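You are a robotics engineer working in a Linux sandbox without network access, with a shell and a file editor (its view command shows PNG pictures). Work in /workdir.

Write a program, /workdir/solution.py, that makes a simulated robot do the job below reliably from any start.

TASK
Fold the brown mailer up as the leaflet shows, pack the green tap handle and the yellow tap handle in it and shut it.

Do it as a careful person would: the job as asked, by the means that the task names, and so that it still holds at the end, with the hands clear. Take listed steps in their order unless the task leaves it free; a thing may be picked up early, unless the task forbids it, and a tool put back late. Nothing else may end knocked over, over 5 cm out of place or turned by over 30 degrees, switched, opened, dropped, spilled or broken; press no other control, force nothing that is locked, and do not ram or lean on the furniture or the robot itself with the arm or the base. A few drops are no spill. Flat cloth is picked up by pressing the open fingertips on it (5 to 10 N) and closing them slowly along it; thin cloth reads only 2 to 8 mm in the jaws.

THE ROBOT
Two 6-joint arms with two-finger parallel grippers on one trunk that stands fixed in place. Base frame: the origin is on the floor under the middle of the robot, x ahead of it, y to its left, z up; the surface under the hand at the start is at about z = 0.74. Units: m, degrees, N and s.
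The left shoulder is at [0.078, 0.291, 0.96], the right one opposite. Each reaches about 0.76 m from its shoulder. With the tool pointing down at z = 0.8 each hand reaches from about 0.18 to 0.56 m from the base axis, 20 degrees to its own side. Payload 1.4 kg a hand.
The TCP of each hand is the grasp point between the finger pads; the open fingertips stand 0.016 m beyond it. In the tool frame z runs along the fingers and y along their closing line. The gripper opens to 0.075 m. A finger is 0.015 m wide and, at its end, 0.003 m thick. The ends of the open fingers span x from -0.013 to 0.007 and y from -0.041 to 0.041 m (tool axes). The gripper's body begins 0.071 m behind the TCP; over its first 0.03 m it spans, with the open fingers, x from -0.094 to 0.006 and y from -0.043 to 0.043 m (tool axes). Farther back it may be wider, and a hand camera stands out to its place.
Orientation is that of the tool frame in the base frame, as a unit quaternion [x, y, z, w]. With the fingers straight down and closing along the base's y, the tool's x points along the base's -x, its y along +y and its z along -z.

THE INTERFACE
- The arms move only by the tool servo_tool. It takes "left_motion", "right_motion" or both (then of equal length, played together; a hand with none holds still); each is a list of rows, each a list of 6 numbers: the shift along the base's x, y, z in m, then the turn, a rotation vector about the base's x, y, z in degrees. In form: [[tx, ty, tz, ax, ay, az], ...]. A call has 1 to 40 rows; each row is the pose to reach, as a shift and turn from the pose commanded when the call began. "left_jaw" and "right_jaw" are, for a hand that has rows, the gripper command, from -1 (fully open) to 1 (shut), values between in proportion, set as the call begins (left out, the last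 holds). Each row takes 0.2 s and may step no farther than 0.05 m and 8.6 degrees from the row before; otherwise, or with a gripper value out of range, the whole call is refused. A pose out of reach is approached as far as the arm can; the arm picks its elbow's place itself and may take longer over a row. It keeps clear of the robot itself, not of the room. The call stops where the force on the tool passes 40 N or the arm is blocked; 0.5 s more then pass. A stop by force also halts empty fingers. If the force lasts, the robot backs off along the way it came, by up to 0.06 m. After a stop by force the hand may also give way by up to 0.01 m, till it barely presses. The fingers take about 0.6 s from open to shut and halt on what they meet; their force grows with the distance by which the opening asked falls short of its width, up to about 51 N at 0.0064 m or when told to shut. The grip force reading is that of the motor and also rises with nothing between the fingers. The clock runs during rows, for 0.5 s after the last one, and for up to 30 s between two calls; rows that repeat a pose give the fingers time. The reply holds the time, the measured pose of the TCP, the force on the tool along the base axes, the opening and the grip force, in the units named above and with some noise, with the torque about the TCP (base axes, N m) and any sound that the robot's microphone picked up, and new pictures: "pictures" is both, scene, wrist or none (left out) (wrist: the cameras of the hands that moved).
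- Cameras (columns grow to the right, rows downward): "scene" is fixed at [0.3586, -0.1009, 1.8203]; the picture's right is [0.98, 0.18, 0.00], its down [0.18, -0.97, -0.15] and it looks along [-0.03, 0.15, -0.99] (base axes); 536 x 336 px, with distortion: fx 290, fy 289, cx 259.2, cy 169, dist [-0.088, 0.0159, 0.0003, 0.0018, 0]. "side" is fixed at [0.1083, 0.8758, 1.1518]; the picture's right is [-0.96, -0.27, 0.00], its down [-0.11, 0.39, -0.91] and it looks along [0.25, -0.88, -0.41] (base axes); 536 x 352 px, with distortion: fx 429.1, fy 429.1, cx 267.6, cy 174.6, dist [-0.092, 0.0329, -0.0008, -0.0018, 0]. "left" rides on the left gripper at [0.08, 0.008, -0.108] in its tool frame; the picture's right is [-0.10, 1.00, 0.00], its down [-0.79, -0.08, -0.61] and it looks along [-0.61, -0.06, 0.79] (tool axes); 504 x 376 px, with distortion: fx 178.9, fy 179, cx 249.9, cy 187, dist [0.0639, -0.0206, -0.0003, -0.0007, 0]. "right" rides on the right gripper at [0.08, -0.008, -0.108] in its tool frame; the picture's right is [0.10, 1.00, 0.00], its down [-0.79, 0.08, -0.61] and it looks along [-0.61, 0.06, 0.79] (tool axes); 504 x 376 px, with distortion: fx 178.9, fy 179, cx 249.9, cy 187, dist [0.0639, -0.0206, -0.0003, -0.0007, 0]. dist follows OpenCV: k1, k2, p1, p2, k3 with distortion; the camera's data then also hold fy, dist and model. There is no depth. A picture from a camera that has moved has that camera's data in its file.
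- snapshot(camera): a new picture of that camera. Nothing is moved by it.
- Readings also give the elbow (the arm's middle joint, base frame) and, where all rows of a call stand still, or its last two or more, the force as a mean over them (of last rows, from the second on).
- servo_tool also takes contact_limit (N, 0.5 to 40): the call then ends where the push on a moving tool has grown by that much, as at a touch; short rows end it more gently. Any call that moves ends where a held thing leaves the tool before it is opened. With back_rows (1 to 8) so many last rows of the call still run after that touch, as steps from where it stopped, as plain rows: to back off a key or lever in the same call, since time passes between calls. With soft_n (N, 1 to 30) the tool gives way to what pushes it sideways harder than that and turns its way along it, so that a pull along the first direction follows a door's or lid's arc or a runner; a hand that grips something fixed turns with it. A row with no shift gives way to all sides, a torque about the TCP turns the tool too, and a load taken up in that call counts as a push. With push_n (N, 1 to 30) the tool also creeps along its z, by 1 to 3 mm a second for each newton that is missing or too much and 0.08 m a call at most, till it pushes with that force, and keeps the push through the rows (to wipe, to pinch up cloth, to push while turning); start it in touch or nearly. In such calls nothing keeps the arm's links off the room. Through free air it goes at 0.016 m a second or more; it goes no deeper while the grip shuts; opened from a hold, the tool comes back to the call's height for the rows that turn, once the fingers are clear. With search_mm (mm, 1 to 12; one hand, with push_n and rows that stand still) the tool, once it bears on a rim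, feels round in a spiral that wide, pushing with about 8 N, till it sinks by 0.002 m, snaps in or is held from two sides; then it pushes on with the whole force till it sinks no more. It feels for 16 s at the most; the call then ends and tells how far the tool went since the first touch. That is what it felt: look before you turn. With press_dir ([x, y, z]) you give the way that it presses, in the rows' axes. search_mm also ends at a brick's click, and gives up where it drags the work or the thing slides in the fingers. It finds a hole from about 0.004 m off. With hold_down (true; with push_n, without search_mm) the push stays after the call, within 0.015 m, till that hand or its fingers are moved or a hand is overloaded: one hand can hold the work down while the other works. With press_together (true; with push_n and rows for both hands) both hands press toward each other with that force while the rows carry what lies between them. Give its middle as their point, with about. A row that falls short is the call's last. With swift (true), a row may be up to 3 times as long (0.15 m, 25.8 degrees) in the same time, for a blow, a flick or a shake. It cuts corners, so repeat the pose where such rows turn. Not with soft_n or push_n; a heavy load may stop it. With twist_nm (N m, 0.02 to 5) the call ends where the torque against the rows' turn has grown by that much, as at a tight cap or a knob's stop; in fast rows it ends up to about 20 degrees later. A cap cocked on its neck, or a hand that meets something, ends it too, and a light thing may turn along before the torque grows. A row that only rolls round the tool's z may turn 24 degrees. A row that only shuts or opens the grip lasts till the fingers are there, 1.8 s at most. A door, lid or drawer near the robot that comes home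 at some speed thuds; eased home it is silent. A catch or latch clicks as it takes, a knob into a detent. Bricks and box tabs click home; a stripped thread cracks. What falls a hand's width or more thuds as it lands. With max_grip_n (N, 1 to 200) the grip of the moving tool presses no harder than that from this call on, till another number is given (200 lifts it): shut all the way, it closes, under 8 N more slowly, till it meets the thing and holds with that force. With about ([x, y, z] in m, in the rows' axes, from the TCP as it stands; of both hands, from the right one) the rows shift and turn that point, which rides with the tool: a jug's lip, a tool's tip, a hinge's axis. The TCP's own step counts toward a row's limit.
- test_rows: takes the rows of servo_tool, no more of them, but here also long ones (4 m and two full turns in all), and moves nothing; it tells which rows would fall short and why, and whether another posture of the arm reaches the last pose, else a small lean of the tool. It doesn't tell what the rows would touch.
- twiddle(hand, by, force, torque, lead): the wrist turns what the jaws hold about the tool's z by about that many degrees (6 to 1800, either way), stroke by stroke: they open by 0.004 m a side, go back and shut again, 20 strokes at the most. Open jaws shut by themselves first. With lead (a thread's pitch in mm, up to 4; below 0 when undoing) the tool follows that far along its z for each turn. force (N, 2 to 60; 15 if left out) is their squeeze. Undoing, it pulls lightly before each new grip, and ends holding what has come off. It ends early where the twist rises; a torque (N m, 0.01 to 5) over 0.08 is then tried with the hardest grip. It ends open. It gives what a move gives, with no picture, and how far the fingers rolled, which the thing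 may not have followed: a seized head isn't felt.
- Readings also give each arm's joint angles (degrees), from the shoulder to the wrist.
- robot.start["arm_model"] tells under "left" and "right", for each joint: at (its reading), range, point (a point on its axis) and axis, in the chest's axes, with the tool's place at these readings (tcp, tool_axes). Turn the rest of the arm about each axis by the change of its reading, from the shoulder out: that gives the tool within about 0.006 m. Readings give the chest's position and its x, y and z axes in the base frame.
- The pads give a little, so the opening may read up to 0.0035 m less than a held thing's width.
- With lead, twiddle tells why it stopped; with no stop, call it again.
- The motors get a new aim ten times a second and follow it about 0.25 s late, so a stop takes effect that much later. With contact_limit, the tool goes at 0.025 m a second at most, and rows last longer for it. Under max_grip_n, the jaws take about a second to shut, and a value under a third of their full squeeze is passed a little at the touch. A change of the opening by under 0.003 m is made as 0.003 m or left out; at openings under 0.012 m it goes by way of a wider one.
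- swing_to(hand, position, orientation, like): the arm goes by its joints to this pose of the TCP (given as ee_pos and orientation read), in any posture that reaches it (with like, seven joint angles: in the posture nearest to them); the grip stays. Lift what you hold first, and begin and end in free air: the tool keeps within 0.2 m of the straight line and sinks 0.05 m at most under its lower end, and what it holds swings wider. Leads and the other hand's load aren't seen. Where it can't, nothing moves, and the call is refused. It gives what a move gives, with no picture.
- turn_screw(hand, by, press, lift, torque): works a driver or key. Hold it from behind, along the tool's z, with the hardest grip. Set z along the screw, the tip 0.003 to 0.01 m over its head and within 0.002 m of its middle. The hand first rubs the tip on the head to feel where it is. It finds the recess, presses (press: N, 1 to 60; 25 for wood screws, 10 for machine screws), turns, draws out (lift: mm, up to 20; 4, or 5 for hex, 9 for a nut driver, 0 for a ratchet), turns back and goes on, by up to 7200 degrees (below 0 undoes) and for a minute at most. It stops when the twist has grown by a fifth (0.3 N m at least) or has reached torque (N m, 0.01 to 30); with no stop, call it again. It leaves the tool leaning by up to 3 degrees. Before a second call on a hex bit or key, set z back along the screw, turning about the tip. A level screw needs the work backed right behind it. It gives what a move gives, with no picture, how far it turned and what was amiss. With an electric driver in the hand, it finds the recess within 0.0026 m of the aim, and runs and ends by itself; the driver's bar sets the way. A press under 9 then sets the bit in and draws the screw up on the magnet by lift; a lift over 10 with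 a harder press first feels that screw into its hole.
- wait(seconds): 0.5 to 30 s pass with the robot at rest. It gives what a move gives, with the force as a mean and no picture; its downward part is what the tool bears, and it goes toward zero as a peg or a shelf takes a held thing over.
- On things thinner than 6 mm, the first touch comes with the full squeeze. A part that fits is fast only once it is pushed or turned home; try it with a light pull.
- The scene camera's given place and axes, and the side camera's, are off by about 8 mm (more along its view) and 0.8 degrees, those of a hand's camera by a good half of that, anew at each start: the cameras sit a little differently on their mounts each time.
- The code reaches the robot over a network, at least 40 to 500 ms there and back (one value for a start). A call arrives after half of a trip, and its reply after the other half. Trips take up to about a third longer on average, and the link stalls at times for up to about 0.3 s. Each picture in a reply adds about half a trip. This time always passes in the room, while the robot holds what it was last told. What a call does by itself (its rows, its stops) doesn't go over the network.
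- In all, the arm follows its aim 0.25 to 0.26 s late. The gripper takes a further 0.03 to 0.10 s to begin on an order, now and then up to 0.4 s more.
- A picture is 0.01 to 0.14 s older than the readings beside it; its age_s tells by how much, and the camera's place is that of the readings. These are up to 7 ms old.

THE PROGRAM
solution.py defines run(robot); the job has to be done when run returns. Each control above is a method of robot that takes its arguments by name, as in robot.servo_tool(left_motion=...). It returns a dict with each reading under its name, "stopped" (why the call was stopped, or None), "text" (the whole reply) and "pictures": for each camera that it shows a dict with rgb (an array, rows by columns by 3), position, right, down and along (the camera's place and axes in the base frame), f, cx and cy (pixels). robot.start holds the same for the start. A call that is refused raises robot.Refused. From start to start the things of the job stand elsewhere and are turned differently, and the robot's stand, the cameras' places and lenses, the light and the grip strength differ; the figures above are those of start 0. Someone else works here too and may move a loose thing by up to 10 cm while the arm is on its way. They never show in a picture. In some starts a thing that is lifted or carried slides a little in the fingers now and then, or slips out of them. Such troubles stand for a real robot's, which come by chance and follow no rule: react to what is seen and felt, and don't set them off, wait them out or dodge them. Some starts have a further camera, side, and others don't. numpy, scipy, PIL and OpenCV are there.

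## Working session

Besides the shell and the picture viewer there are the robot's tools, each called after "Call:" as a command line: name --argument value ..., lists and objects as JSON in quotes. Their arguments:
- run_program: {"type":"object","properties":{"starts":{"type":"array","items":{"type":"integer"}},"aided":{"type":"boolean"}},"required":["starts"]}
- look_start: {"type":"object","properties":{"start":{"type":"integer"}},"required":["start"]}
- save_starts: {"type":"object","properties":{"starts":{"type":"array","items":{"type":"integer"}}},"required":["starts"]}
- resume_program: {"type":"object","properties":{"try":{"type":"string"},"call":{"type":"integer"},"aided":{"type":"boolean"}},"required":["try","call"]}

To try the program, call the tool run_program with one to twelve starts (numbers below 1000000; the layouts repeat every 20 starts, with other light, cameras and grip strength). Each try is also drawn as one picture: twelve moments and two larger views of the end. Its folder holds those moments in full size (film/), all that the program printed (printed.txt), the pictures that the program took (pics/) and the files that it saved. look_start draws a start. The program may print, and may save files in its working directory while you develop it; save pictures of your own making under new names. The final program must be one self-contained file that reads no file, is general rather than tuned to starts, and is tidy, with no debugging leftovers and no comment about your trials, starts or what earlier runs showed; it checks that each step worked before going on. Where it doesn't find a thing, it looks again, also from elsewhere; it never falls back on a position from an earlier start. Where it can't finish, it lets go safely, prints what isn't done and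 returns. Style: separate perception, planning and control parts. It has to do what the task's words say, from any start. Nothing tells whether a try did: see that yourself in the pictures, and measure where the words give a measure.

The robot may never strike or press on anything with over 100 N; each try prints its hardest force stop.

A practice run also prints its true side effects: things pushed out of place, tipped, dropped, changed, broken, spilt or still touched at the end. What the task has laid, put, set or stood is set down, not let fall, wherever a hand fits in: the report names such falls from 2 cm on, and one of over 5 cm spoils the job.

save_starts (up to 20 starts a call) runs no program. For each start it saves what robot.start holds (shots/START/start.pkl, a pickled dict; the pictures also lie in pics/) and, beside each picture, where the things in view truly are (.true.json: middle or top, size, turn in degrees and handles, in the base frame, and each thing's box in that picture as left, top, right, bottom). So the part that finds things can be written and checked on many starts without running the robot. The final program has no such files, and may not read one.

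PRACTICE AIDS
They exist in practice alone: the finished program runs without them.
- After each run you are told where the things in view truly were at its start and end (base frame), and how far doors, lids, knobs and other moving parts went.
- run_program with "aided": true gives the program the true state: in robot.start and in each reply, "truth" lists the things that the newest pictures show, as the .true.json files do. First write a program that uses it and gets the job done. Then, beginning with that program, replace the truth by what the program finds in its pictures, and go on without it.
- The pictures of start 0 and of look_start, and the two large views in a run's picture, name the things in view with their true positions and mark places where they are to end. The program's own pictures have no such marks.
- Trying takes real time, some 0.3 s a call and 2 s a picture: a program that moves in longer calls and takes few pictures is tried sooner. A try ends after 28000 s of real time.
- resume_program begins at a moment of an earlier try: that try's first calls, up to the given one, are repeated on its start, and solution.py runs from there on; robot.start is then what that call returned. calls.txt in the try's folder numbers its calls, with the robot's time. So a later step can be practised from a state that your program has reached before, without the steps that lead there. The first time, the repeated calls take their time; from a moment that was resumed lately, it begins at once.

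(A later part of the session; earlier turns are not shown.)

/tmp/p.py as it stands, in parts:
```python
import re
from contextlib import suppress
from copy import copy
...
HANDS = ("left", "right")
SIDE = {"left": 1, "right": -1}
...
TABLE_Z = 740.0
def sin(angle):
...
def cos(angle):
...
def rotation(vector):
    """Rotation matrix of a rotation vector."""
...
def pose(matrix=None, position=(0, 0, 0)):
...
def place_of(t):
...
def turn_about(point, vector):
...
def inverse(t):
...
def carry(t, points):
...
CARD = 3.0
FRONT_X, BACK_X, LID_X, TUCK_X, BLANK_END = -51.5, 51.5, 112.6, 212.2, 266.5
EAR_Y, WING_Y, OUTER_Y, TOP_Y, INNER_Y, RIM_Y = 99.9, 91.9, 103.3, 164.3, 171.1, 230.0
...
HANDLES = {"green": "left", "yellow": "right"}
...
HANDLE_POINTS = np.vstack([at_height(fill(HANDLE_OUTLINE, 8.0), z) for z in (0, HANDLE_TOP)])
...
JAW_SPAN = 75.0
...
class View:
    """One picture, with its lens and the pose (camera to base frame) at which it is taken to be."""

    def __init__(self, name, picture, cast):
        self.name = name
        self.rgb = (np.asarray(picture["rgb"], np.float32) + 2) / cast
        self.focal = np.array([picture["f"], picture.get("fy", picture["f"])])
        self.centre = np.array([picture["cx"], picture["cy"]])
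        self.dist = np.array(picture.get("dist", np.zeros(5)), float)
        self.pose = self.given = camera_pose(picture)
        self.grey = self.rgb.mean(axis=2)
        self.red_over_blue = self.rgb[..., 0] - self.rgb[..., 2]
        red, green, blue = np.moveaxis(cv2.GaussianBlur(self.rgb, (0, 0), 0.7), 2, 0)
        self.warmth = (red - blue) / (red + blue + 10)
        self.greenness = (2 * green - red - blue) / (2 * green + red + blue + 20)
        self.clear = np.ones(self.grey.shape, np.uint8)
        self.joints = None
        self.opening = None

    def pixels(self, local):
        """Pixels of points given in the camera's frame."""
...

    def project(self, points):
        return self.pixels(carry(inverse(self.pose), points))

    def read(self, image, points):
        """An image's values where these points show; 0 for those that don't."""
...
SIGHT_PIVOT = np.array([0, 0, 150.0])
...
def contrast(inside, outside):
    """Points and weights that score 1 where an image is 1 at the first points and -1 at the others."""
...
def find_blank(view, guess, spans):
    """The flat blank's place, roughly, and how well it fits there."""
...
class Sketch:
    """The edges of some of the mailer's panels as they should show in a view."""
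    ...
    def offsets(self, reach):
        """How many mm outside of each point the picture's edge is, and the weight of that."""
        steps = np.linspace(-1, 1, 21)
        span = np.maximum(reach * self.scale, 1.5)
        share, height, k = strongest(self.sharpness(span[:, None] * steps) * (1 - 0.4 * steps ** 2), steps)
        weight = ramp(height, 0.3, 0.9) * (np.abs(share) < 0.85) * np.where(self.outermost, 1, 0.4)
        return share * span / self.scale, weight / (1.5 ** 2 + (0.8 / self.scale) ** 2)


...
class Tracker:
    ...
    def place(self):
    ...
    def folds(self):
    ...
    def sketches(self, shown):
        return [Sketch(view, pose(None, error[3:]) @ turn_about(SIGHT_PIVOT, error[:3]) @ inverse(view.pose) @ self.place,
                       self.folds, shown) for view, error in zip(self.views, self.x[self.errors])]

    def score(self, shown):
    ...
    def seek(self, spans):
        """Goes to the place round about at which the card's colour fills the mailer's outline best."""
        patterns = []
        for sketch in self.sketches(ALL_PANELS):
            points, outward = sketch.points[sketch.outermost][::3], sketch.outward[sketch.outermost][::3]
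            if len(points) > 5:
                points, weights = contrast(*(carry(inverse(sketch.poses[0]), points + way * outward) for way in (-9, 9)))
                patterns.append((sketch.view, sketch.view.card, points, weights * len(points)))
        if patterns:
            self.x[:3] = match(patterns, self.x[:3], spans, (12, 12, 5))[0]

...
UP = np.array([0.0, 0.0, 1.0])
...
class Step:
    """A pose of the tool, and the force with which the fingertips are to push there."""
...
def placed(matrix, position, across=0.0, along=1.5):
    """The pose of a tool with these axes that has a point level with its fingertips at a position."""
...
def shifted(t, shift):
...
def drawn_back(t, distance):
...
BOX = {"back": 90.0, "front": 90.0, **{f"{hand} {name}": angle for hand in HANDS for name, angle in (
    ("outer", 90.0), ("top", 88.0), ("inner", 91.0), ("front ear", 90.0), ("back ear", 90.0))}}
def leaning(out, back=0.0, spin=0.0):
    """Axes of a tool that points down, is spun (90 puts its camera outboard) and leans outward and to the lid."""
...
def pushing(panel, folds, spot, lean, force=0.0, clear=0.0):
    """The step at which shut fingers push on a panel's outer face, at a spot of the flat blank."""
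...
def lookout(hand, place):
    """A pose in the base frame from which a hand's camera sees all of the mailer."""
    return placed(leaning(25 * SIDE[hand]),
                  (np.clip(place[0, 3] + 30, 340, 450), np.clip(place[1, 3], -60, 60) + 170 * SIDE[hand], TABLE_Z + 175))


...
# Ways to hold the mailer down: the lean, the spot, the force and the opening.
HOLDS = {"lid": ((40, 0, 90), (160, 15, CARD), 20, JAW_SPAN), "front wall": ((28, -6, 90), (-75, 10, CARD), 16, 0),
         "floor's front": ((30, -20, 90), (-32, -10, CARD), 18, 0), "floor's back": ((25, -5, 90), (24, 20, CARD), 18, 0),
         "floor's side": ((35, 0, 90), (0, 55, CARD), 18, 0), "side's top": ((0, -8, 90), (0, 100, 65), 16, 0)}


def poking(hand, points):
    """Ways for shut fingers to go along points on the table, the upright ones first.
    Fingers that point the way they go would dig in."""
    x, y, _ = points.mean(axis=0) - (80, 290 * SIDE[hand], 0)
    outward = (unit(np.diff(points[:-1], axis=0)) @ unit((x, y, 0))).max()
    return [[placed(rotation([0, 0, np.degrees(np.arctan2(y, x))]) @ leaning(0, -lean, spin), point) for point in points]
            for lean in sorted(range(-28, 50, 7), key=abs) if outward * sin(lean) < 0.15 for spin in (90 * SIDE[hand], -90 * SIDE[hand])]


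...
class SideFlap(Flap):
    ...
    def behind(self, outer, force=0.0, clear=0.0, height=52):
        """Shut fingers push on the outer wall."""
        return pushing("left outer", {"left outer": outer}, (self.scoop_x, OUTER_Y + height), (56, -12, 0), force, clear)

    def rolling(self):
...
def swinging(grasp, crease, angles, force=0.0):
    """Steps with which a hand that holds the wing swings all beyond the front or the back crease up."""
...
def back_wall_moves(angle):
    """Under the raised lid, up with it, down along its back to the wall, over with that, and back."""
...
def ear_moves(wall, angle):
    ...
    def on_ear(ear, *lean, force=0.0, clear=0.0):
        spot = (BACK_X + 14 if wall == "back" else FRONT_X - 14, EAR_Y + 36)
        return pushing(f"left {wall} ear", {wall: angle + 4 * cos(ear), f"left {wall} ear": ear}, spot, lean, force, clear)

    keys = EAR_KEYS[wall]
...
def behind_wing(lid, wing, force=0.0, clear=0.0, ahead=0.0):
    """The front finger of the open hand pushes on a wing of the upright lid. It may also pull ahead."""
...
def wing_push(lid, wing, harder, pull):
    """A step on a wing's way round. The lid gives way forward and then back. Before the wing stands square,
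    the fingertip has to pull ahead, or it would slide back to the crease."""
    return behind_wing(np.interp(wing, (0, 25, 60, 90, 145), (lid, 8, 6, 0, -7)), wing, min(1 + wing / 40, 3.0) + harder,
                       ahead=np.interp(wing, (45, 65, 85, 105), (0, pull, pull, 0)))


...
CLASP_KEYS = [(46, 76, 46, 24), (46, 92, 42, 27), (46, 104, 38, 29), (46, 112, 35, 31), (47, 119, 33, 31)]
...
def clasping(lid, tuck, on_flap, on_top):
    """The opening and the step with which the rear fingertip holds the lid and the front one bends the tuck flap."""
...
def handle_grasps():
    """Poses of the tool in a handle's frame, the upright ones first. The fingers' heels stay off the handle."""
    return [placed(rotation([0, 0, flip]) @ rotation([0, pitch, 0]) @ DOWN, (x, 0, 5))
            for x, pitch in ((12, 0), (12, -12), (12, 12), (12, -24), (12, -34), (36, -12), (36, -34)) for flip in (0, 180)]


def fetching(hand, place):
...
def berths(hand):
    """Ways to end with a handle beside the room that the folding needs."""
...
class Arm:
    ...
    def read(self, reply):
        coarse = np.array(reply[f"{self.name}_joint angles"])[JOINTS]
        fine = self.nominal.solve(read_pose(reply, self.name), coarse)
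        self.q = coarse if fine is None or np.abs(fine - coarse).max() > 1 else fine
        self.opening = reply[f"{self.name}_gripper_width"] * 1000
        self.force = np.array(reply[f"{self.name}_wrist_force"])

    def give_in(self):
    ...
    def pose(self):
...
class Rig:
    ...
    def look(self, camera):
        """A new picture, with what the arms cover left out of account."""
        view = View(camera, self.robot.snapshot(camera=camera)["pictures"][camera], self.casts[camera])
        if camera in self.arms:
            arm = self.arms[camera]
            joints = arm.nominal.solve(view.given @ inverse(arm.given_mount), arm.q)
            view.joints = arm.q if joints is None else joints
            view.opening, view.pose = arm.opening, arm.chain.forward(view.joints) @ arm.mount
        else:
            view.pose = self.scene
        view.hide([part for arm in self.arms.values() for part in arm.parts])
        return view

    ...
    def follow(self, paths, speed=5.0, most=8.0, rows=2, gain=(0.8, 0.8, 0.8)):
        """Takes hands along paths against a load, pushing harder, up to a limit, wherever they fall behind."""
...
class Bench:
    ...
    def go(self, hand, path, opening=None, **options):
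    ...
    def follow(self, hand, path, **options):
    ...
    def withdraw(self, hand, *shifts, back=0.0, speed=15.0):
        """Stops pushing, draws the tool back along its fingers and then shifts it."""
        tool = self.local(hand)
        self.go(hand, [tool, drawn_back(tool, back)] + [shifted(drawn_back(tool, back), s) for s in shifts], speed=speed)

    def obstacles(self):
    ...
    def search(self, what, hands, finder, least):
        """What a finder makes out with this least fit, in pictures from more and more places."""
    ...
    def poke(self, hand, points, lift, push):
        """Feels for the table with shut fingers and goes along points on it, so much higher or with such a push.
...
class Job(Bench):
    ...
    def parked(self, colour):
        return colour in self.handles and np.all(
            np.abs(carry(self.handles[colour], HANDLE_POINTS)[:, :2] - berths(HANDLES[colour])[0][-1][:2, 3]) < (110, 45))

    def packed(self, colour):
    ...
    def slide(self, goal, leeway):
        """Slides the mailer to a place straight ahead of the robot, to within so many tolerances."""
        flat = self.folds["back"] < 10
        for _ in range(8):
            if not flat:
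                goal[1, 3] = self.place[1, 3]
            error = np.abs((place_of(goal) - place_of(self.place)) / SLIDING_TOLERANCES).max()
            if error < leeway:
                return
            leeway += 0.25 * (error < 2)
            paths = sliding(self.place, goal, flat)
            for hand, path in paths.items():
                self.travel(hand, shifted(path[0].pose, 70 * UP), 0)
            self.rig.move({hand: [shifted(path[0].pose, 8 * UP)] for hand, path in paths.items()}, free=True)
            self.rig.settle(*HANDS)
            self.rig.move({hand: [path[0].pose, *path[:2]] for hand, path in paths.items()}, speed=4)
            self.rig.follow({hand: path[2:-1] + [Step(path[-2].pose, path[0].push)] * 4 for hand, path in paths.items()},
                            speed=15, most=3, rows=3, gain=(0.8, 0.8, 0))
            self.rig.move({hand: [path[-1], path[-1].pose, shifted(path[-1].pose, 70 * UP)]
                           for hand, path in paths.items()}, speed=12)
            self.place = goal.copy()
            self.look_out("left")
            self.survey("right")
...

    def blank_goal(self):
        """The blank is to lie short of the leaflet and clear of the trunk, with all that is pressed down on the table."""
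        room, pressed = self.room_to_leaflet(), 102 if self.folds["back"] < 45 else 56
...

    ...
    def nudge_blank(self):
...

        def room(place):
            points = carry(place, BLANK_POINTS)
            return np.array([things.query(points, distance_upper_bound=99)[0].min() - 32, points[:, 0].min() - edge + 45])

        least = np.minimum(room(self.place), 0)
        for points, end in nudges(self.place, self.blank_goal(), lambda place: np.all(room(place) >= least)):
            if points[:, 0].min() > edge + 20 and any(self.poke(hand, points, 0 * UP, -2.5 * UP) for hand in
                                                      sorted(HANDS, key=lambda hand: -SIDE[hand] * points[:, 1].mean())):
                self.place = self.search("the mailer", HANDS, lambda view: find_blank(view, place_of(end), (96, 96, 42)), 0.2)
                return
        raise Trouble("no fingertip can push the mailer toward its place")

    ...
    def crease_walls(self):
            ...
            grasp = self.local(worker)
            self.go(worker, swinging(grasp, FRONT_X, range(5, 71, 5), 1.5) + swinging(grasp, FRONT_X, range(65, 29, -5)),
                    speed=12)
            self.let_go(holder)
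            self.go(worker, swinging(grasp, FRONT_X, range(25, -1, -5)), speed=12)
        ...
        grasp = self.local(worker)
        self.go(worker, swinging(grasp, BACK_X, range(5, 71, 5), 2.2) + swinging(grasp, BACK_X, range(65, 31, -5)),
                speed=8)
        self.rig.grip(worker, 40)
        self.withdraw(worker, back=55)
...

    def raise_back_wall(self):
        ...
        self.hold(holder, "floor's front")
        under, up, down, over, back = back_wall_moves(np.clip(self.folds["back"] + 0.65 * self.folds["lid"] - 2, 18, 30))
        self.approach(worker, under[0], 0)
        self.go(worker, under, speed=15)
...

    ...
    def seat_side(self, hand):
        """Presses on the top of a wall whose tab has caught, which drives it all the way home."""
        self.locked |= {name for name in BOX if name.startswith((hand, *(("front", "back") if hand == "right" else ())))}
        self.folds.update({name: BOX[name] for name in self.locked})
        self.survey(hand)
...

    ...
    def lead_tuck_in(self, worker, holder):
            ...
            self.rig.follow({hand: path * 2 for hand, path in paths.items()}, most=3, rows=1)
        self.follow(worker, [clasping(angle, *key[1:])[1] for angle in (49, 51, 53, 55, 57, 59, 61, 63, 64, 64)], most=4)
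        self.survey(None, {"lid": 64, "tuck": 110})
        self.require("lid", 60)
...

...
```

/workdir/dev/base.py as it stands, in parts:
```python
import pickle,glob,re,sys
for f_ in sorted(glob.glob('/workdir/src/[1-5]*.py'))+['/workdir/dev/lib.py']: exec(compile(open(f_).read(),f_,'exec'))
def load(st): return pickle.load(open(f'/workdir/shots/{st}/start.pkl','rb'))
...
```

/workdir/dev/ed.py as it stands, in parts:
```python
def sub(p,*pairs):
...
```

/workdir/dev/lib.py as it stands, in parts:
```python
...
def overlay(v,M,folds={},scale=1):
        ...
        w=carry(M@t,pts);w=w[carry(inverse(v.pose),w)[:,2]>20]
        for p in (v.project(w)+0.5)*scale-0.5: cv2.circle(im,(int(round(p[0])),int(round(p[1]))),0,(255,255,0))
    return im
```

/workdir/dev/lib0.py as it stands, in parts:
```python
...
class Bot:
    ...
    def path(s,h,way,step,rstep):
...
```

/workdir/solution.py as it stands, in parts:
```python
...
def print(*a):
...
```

```bash
cd /workdir; cp -r src dev/src_0915; grep -n "\.force\b" src/*.py dev/aid.py dev/lib.py; grep -ln "View(" dev/*.py | head -20; cat dev/base.py; python3 - <<'E'
import sys;sys.path.insert(0,'dev')
from ed import *
sub('src/10_geometry.py',('import re\nfrom contextlib','''"""Folds a mailer up from its flat blank, packs two tap handles in it and shuts it.

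The parts: geometry and kinematics, perception, planning, control, and the steps of the job.
"""

import re
from contextlib'''))
sub('src/30_perception.py',
('def __init__(self, name, picture, cast):\n        self.name = name\n','def __init__(self, picture, cast):\n'),
('''    def project(self, points):
        return self.pixels(carry(inverse(self.pose), points))

''',''))
sub('src/37_tracking.py',
('share, height, k = strongest','share, height, _ = strongest'),
('''        return [Sketch(view, pose(None, error[3:]) @ turn_about(SIGHT_PIVOT, error[:3]) @ inverse(view.pose) @ self.place,
                       self.folds, shown) for view, error in zip(self.views, self.x[self.errors])]
''','''        slips = [pose(None, error[3:]) @ turn_about(SIGHT_PIVOT, error[:3]) for error in self.x[self.errors]]
        return [Sketch(view, slip @ inverse(view.pose) @ self.place, self.folds, shown)
                for view, slip in zip(self.views, slips)]
'''),
('''                points, weights = contrast(*(carry(inverse(sketch.poses[0]), points + way * outward) for way in (-9, 9)))
''','''                to_mailer = inverse(sketch.poses[0])
                points, weights = contrast(*(carry(to_mailer, points + way * outward) for way in (-9, 9)))
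'''))
sub('src/47_moves.py',
('''    return placed(leaning(25 * SIDE[hand]),
                  (np.clip(place[0, 3] + 30, 340, 450), np.clip(place[1, 3], -60, 60) + 170 * SIDE[hand], TABLE_Z + 175))
''','''    x, y = np.clip(place[:2, 3], (310, -60), (420, 60))
    return placed(leaning(25 * SIDE[hand]), (x + 30, y + 170 * SIDE[hand], TABLE_Z + 175))
'''),
('''HOLDS = {"lid": ((40, 0, 90), (160, 15, CARD), 20, JAW_SPAN), "front wall": ((28, -6, 90), (-75, 10, CARD), 16, 0),
         "floor's front": ((30, -20, 90), (-32, -10, CARD), 18, 0), "floor's back": ((25, -5, 90), (24, 20, CARD), 18, 0),
         "floor's side": ((35, 0, 90), (0, 55, CARD), 18, 0), "side's top": ((0, -8, 90), (0, 100, 65), 16, 0)}
''','''HOLDS = {"lid": ((40, 0, 90), (160, 15, CARD), 20, JAW_SPAN),
         "front wall": ((28, -6, 90), (-75, 10, CARD), 16, 0),
         "floor's front": ((30, -20, 90), (-32, -10, CARD), 18, 0),
         "floor's back": ((25, -5, 90), (24, 20, CARD), 18, 0),
         "floor's side": ((35, 0, 90), (0, 55, CARD), 18, 0),
         "side's top": ((0, -8, 90), (0, 100, 65), 16, 0)}
'''),
('''    return [[placed(rotation([0, 0, np.degrees(np.arctan2(y, x))]) @ leaning(0, -lean, spin), point) for point in points]
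            for lean in sorted(range(-28, 50, 7), key=abs) if outward * sin(lean) < 0.15 for spin in (90 * SIDE[hand], -90 * SIDE[hand])]
''','''    heading = rotation([0, 0, np.degrees(np.arctan2(y, x))])
    leans = [lean for lean in sorted(range(-28, 50, 7), key=abs) if outward * sin(lean) < 0.15]
    return [[placed(heading @ leaning(0, -lean, spin * SIDE[hand]), point) for point in points]
            for lean in leans for spin in (90, -90)]
'''),
('''        return pushing("left outer", {"left outer": outer}, (self.scoop_x, OUTER_Y + height), (56, -12, 0), force, clear)
''','''        spot = (self.scoop_x, OUTER_Y + height)
        return pushing("left outer", {"left outer": outer}, spot, (56, -12, 0), force, clear)
'''),
('''        return pushing(f"left {wall} ear", {wall: angle + 4 * cos(ear), f"left {wall} ear": ear}, spot, lean, force, clear)
''','''        panel = f"left {wall} ear"
        return pushing(panel, {wall: angle + 4 * cos(ear), panel: ear}, spot, lean, force, clear)
'''),
('''    return behind_wing(np.interp(wing, (0, 25, 60, 90, 145), (lid, 8, 6, 0, -7)), wing, min(1 + wing / 40, 3.0) + harder,
                       ahead=np.interp(wing, (45, 65, 85, 105), (0, pull, pull, 0)))
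''','''    yielded = np.interp(wing, (0, 25, 60, 90, 145), (lid, 8, 6, 0, -7))
    return behind_wing(yielded, wing, min(1 + wing / 40, 3.0) + harder,
                       ahead=np.interp(wing, (45, 65, 85, 105), (0, pull, pull, 0)))
'''),
('''            for x, pitch in ((12, 0), (12, -12), (12, 12), (12, -24), (12, -34), (36, -12), (36, -34)) for flip in (0, 180)]
''','''            for x, pitch in ((12, 0), (12, -12), (12, 12), (12, -24), (12, -34), (36, -12), (36, -34))
            for flip in (0, 180)]
'''))
sub('src/50_control.py',('View(camera, self.robot','View(self.robot'),('        self.force = np.array(reply[f"{self.name}_wrist_force"])\n',''))
sub('src/55_bench.py',
('''        self.go(hand, [tool, drawn_back(tool, back)] + [shifted(drawn_back(tool, back), s) for s in shifts], speed=speed)
''','''        drawn = drawn_back(tool, back)
        self.go(hand, [tool, drawn] + [shifted(drawn, shift) for shift in shifts], speed=speed)
'''))
sub('src/58_job.py',
('''        return colour in self.handles and np.all(
            np.abs(carry(self.handles[colour], HANDLE_POINTS)[:, :2] - berths(HANDLES[colour])[0][-1][:2, 3]) < (110, 45))
''','''        berth = berths(HANDLES[colour])[0][-1][:2, 3]
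        return colour in self.handles and np.all(
            np.abs(carry(self.handles[colour], HANDLE_POINTS)[:, :2] - berth) < (110, 45))
'''),
('''            self.rig.follow({hand: path[2:-1] + [Step(path[-2].pose, path[0].push)] * 4 for hand, path in paths.items()},
                            speed=15, most=3, rows=3, gain=(0.8, 0.8, 0))
''','''            pushes = {hand: path[2:-1] + [Step(path[-2].pose, path[0].push)] * 4 for hand, path in paths.items()}
            self.rig.follow(pushes, speed=15, most=3, rows=3, gain=(0.8, 0.8, 0))
'''),
('''"""The blank is to lie short of the leaflet and clear of the trunk, with all that is pressed down on the table."""''',
 '''"""Short of the leaflet and clear of the trunk, with the table under all that will be pressed down."""'''),
('''            return np.array([things.query(points, distance_upper_bound=99)[0].min() - 32, points[:, 0].min() - edge + 45])
''','''            gap = things.query(points, distance_upper_bound=99)[0].min()
            return np.array([gap - 32, points[:, 0].min() - edge + 45])
'''),
('''            if points[:, 0].min() > edge + 20 and any(self.poke(hand, points, 0 * UP, -2.5 * UP) for hand in
                                                      sorted(HANDS, key=lambda hand: -SIDE[hand] * points[:, 1].mean())):
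                self.place = self.search("the mailer", HANDS, lambda view: find_blank(view, place_of(end), (96, 96, 42)), 0.2)
''','''            hands = sorted(HANDS, key=lambda hand: -SIDE[hand] * points[:, 1].mean())
            if points[:, 0].min() > edge + 20 and any(self.poke(hand, points, 0 * UP, -2.5 * UP) for hand in hands):
                guess = place_of(end)
                self.place = self.search("the mailer", HANDS, lambda view: find_blank(view, guess, (96, 96, 42)), 0.2)
'''),
('''            self.go(worker, swinging(grasp, FRONT_X, range(5, 71, 5), 1.5) + swinging(grasp, FRONT_X, range(65, 29, -5)),
                    speed=12)
''','''            up, down = swinging(grasp, FRONT_X, range(5, 71, 5), 1.5), swinging(grasp, FRONT_X, range(65, 29, -5))
            self.go(worker, up + down, speed=12)
'''),
('''        self.go(worker, swinging(grasp, BACK_X, range(5, 71, 5), 2.2) + swinging(grasp, BACK_X, range(65, 31, -5)),
                speed=8)
''','''        up, down = swinging(grasp, BACK_X, range(5, 71, 5), 2.2), swinging(grasp, BACK_X, range(65, 31, -5))
        self.go(worker, up + down, speed=8)
'''),
('''        under, up, down, over, back = back_wall_moves(np.clip(self.folds["back"] + 0.65 * self.folds["lid"] - 2, 18, 30))
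''','''        slope = np.clip(self.folds["back"] + 0.65 * self.folds["lid"] - 2, 18, 30)
        under, up, down, over, back = back_wall_moves(slope)
'''),
('''        self.locked |= {name for name in BOX if name.startswith((hand, *(("front", "back") if hand == "right" else ())))}
''','''        self.locked |= {name for name in BOX if hand == "right" or name.startswith(hand)}
'''),
('''        self.follow(worker, [clasping(angle, *key[1:])[1] for angle in (49, 51, 53, 55, 57, 59, 61, 63, 64, 64)], most=4)
''','''        angles = (*range(49, 64, 2), 64, 64)
        self.follow(worker, [clasping(angle, *CLASP_KEYS[-1][1:])[1] for angle in angles], most=4)
'''))
sub('dev/lib.py',('v.project(w)','v.pixels(carry(inverse(v.pose),w))'))
E
cat src/[1-5]*.py > /tmp/p.py; python3 dev/unused.py /tmp/p.py
```

```text
src/50_control.py:36:        self.force = np.array(reply[f"{self.name}_wrist_force"])
dev/a4.py
dev/a5.py
dev/a9.py
dev/all.py
dev/cover.py
dev/h3.py
dev/p1.py
dev/pure_101.py
dev/pure_112.py
dev/top.py
dev/top2.py
import pickle,glob,re,sys
for f_ in sorted(glob.glob('/workdir/src/[1-5]*.py'))+['/workdir/dev/lib.py']: exec(compile(open(f_).read(),f_,'exec'))
def load(st): return pickle.load(open(f'/workdir/shots/{st}/start.pkl','rb'))
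class Aided(Job): pass
class Traced(Rig): pass
def logged(run,n):
    d=pickle.load(open(glob.glob(f'/workdir/runs/{run:03d}_*')[0]+'/log%03d.pkl'%n,'rb'));d['job']=j=unplain(d['job'])
    if 'brown mailer' in d['T']: d['place']=getattr(j,'C',np.eye(4))@true_place(d['T'])
    d['folds']={**j.folds,**true_folds(d['T'])}
    return d
def logd(run,n):
    d=pickle.load(open(f'/workdir/runs/{run}/log%03d.pkl'%n,'rb'));d['job']=j=unplain(d['job'])
    if not hasattr(j.rig,'casts'): j.rig.casts=casts_of(int(run.split('start')[1]))
    if 'brown mailer' in d['T']: d['place']=getattr(j,'C',np.eye(4))@true_place(d['T'])
    d['folds']={**j.folds,**true_folds(d['T'])}
    return d
@lru_cache
def casts_of(st): return {c:colour_cast(p['rgb']) for c,p in load(st)['pictures'].items()}
class Fake:
    def __init__(s,pics): s.pics=pics
    def snapshot(s,camera):
        p=dict(s.pics[camera]);p['rgb']=cv2.imdecode(p['rgb'],1);return {'pictures':{camera:p}}
def views_of(d):
    j=d['job'];j.rig.robot=Fake(d['pics']);return [j.rig.look(c) for c in ('scene',*HANDS)]
def tile(ims,cols):
    h=max(i.shape[0] for i in ims);w=max(i.shape[1] for i in ims);rows=(len(ims)+cols-1)//cols
    W=np.zeros((h*rows,w*cols,3),np.uint8)
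    for k,i in enumerate(ims): W[h*(k//cols):h*(k//cols)+i.shape[0],w*(k%cols):w*(k%cols)+i.shape[1]]=i
    return W
unused ['run']
twice []
attrs []
long []
```

```bash
cd /workdir; cat src/[1-5]*.py > solution.py; cp solution.py dev/pure_113.py; python3 -c "import solution; print('ok')"
```

```text
ok
```

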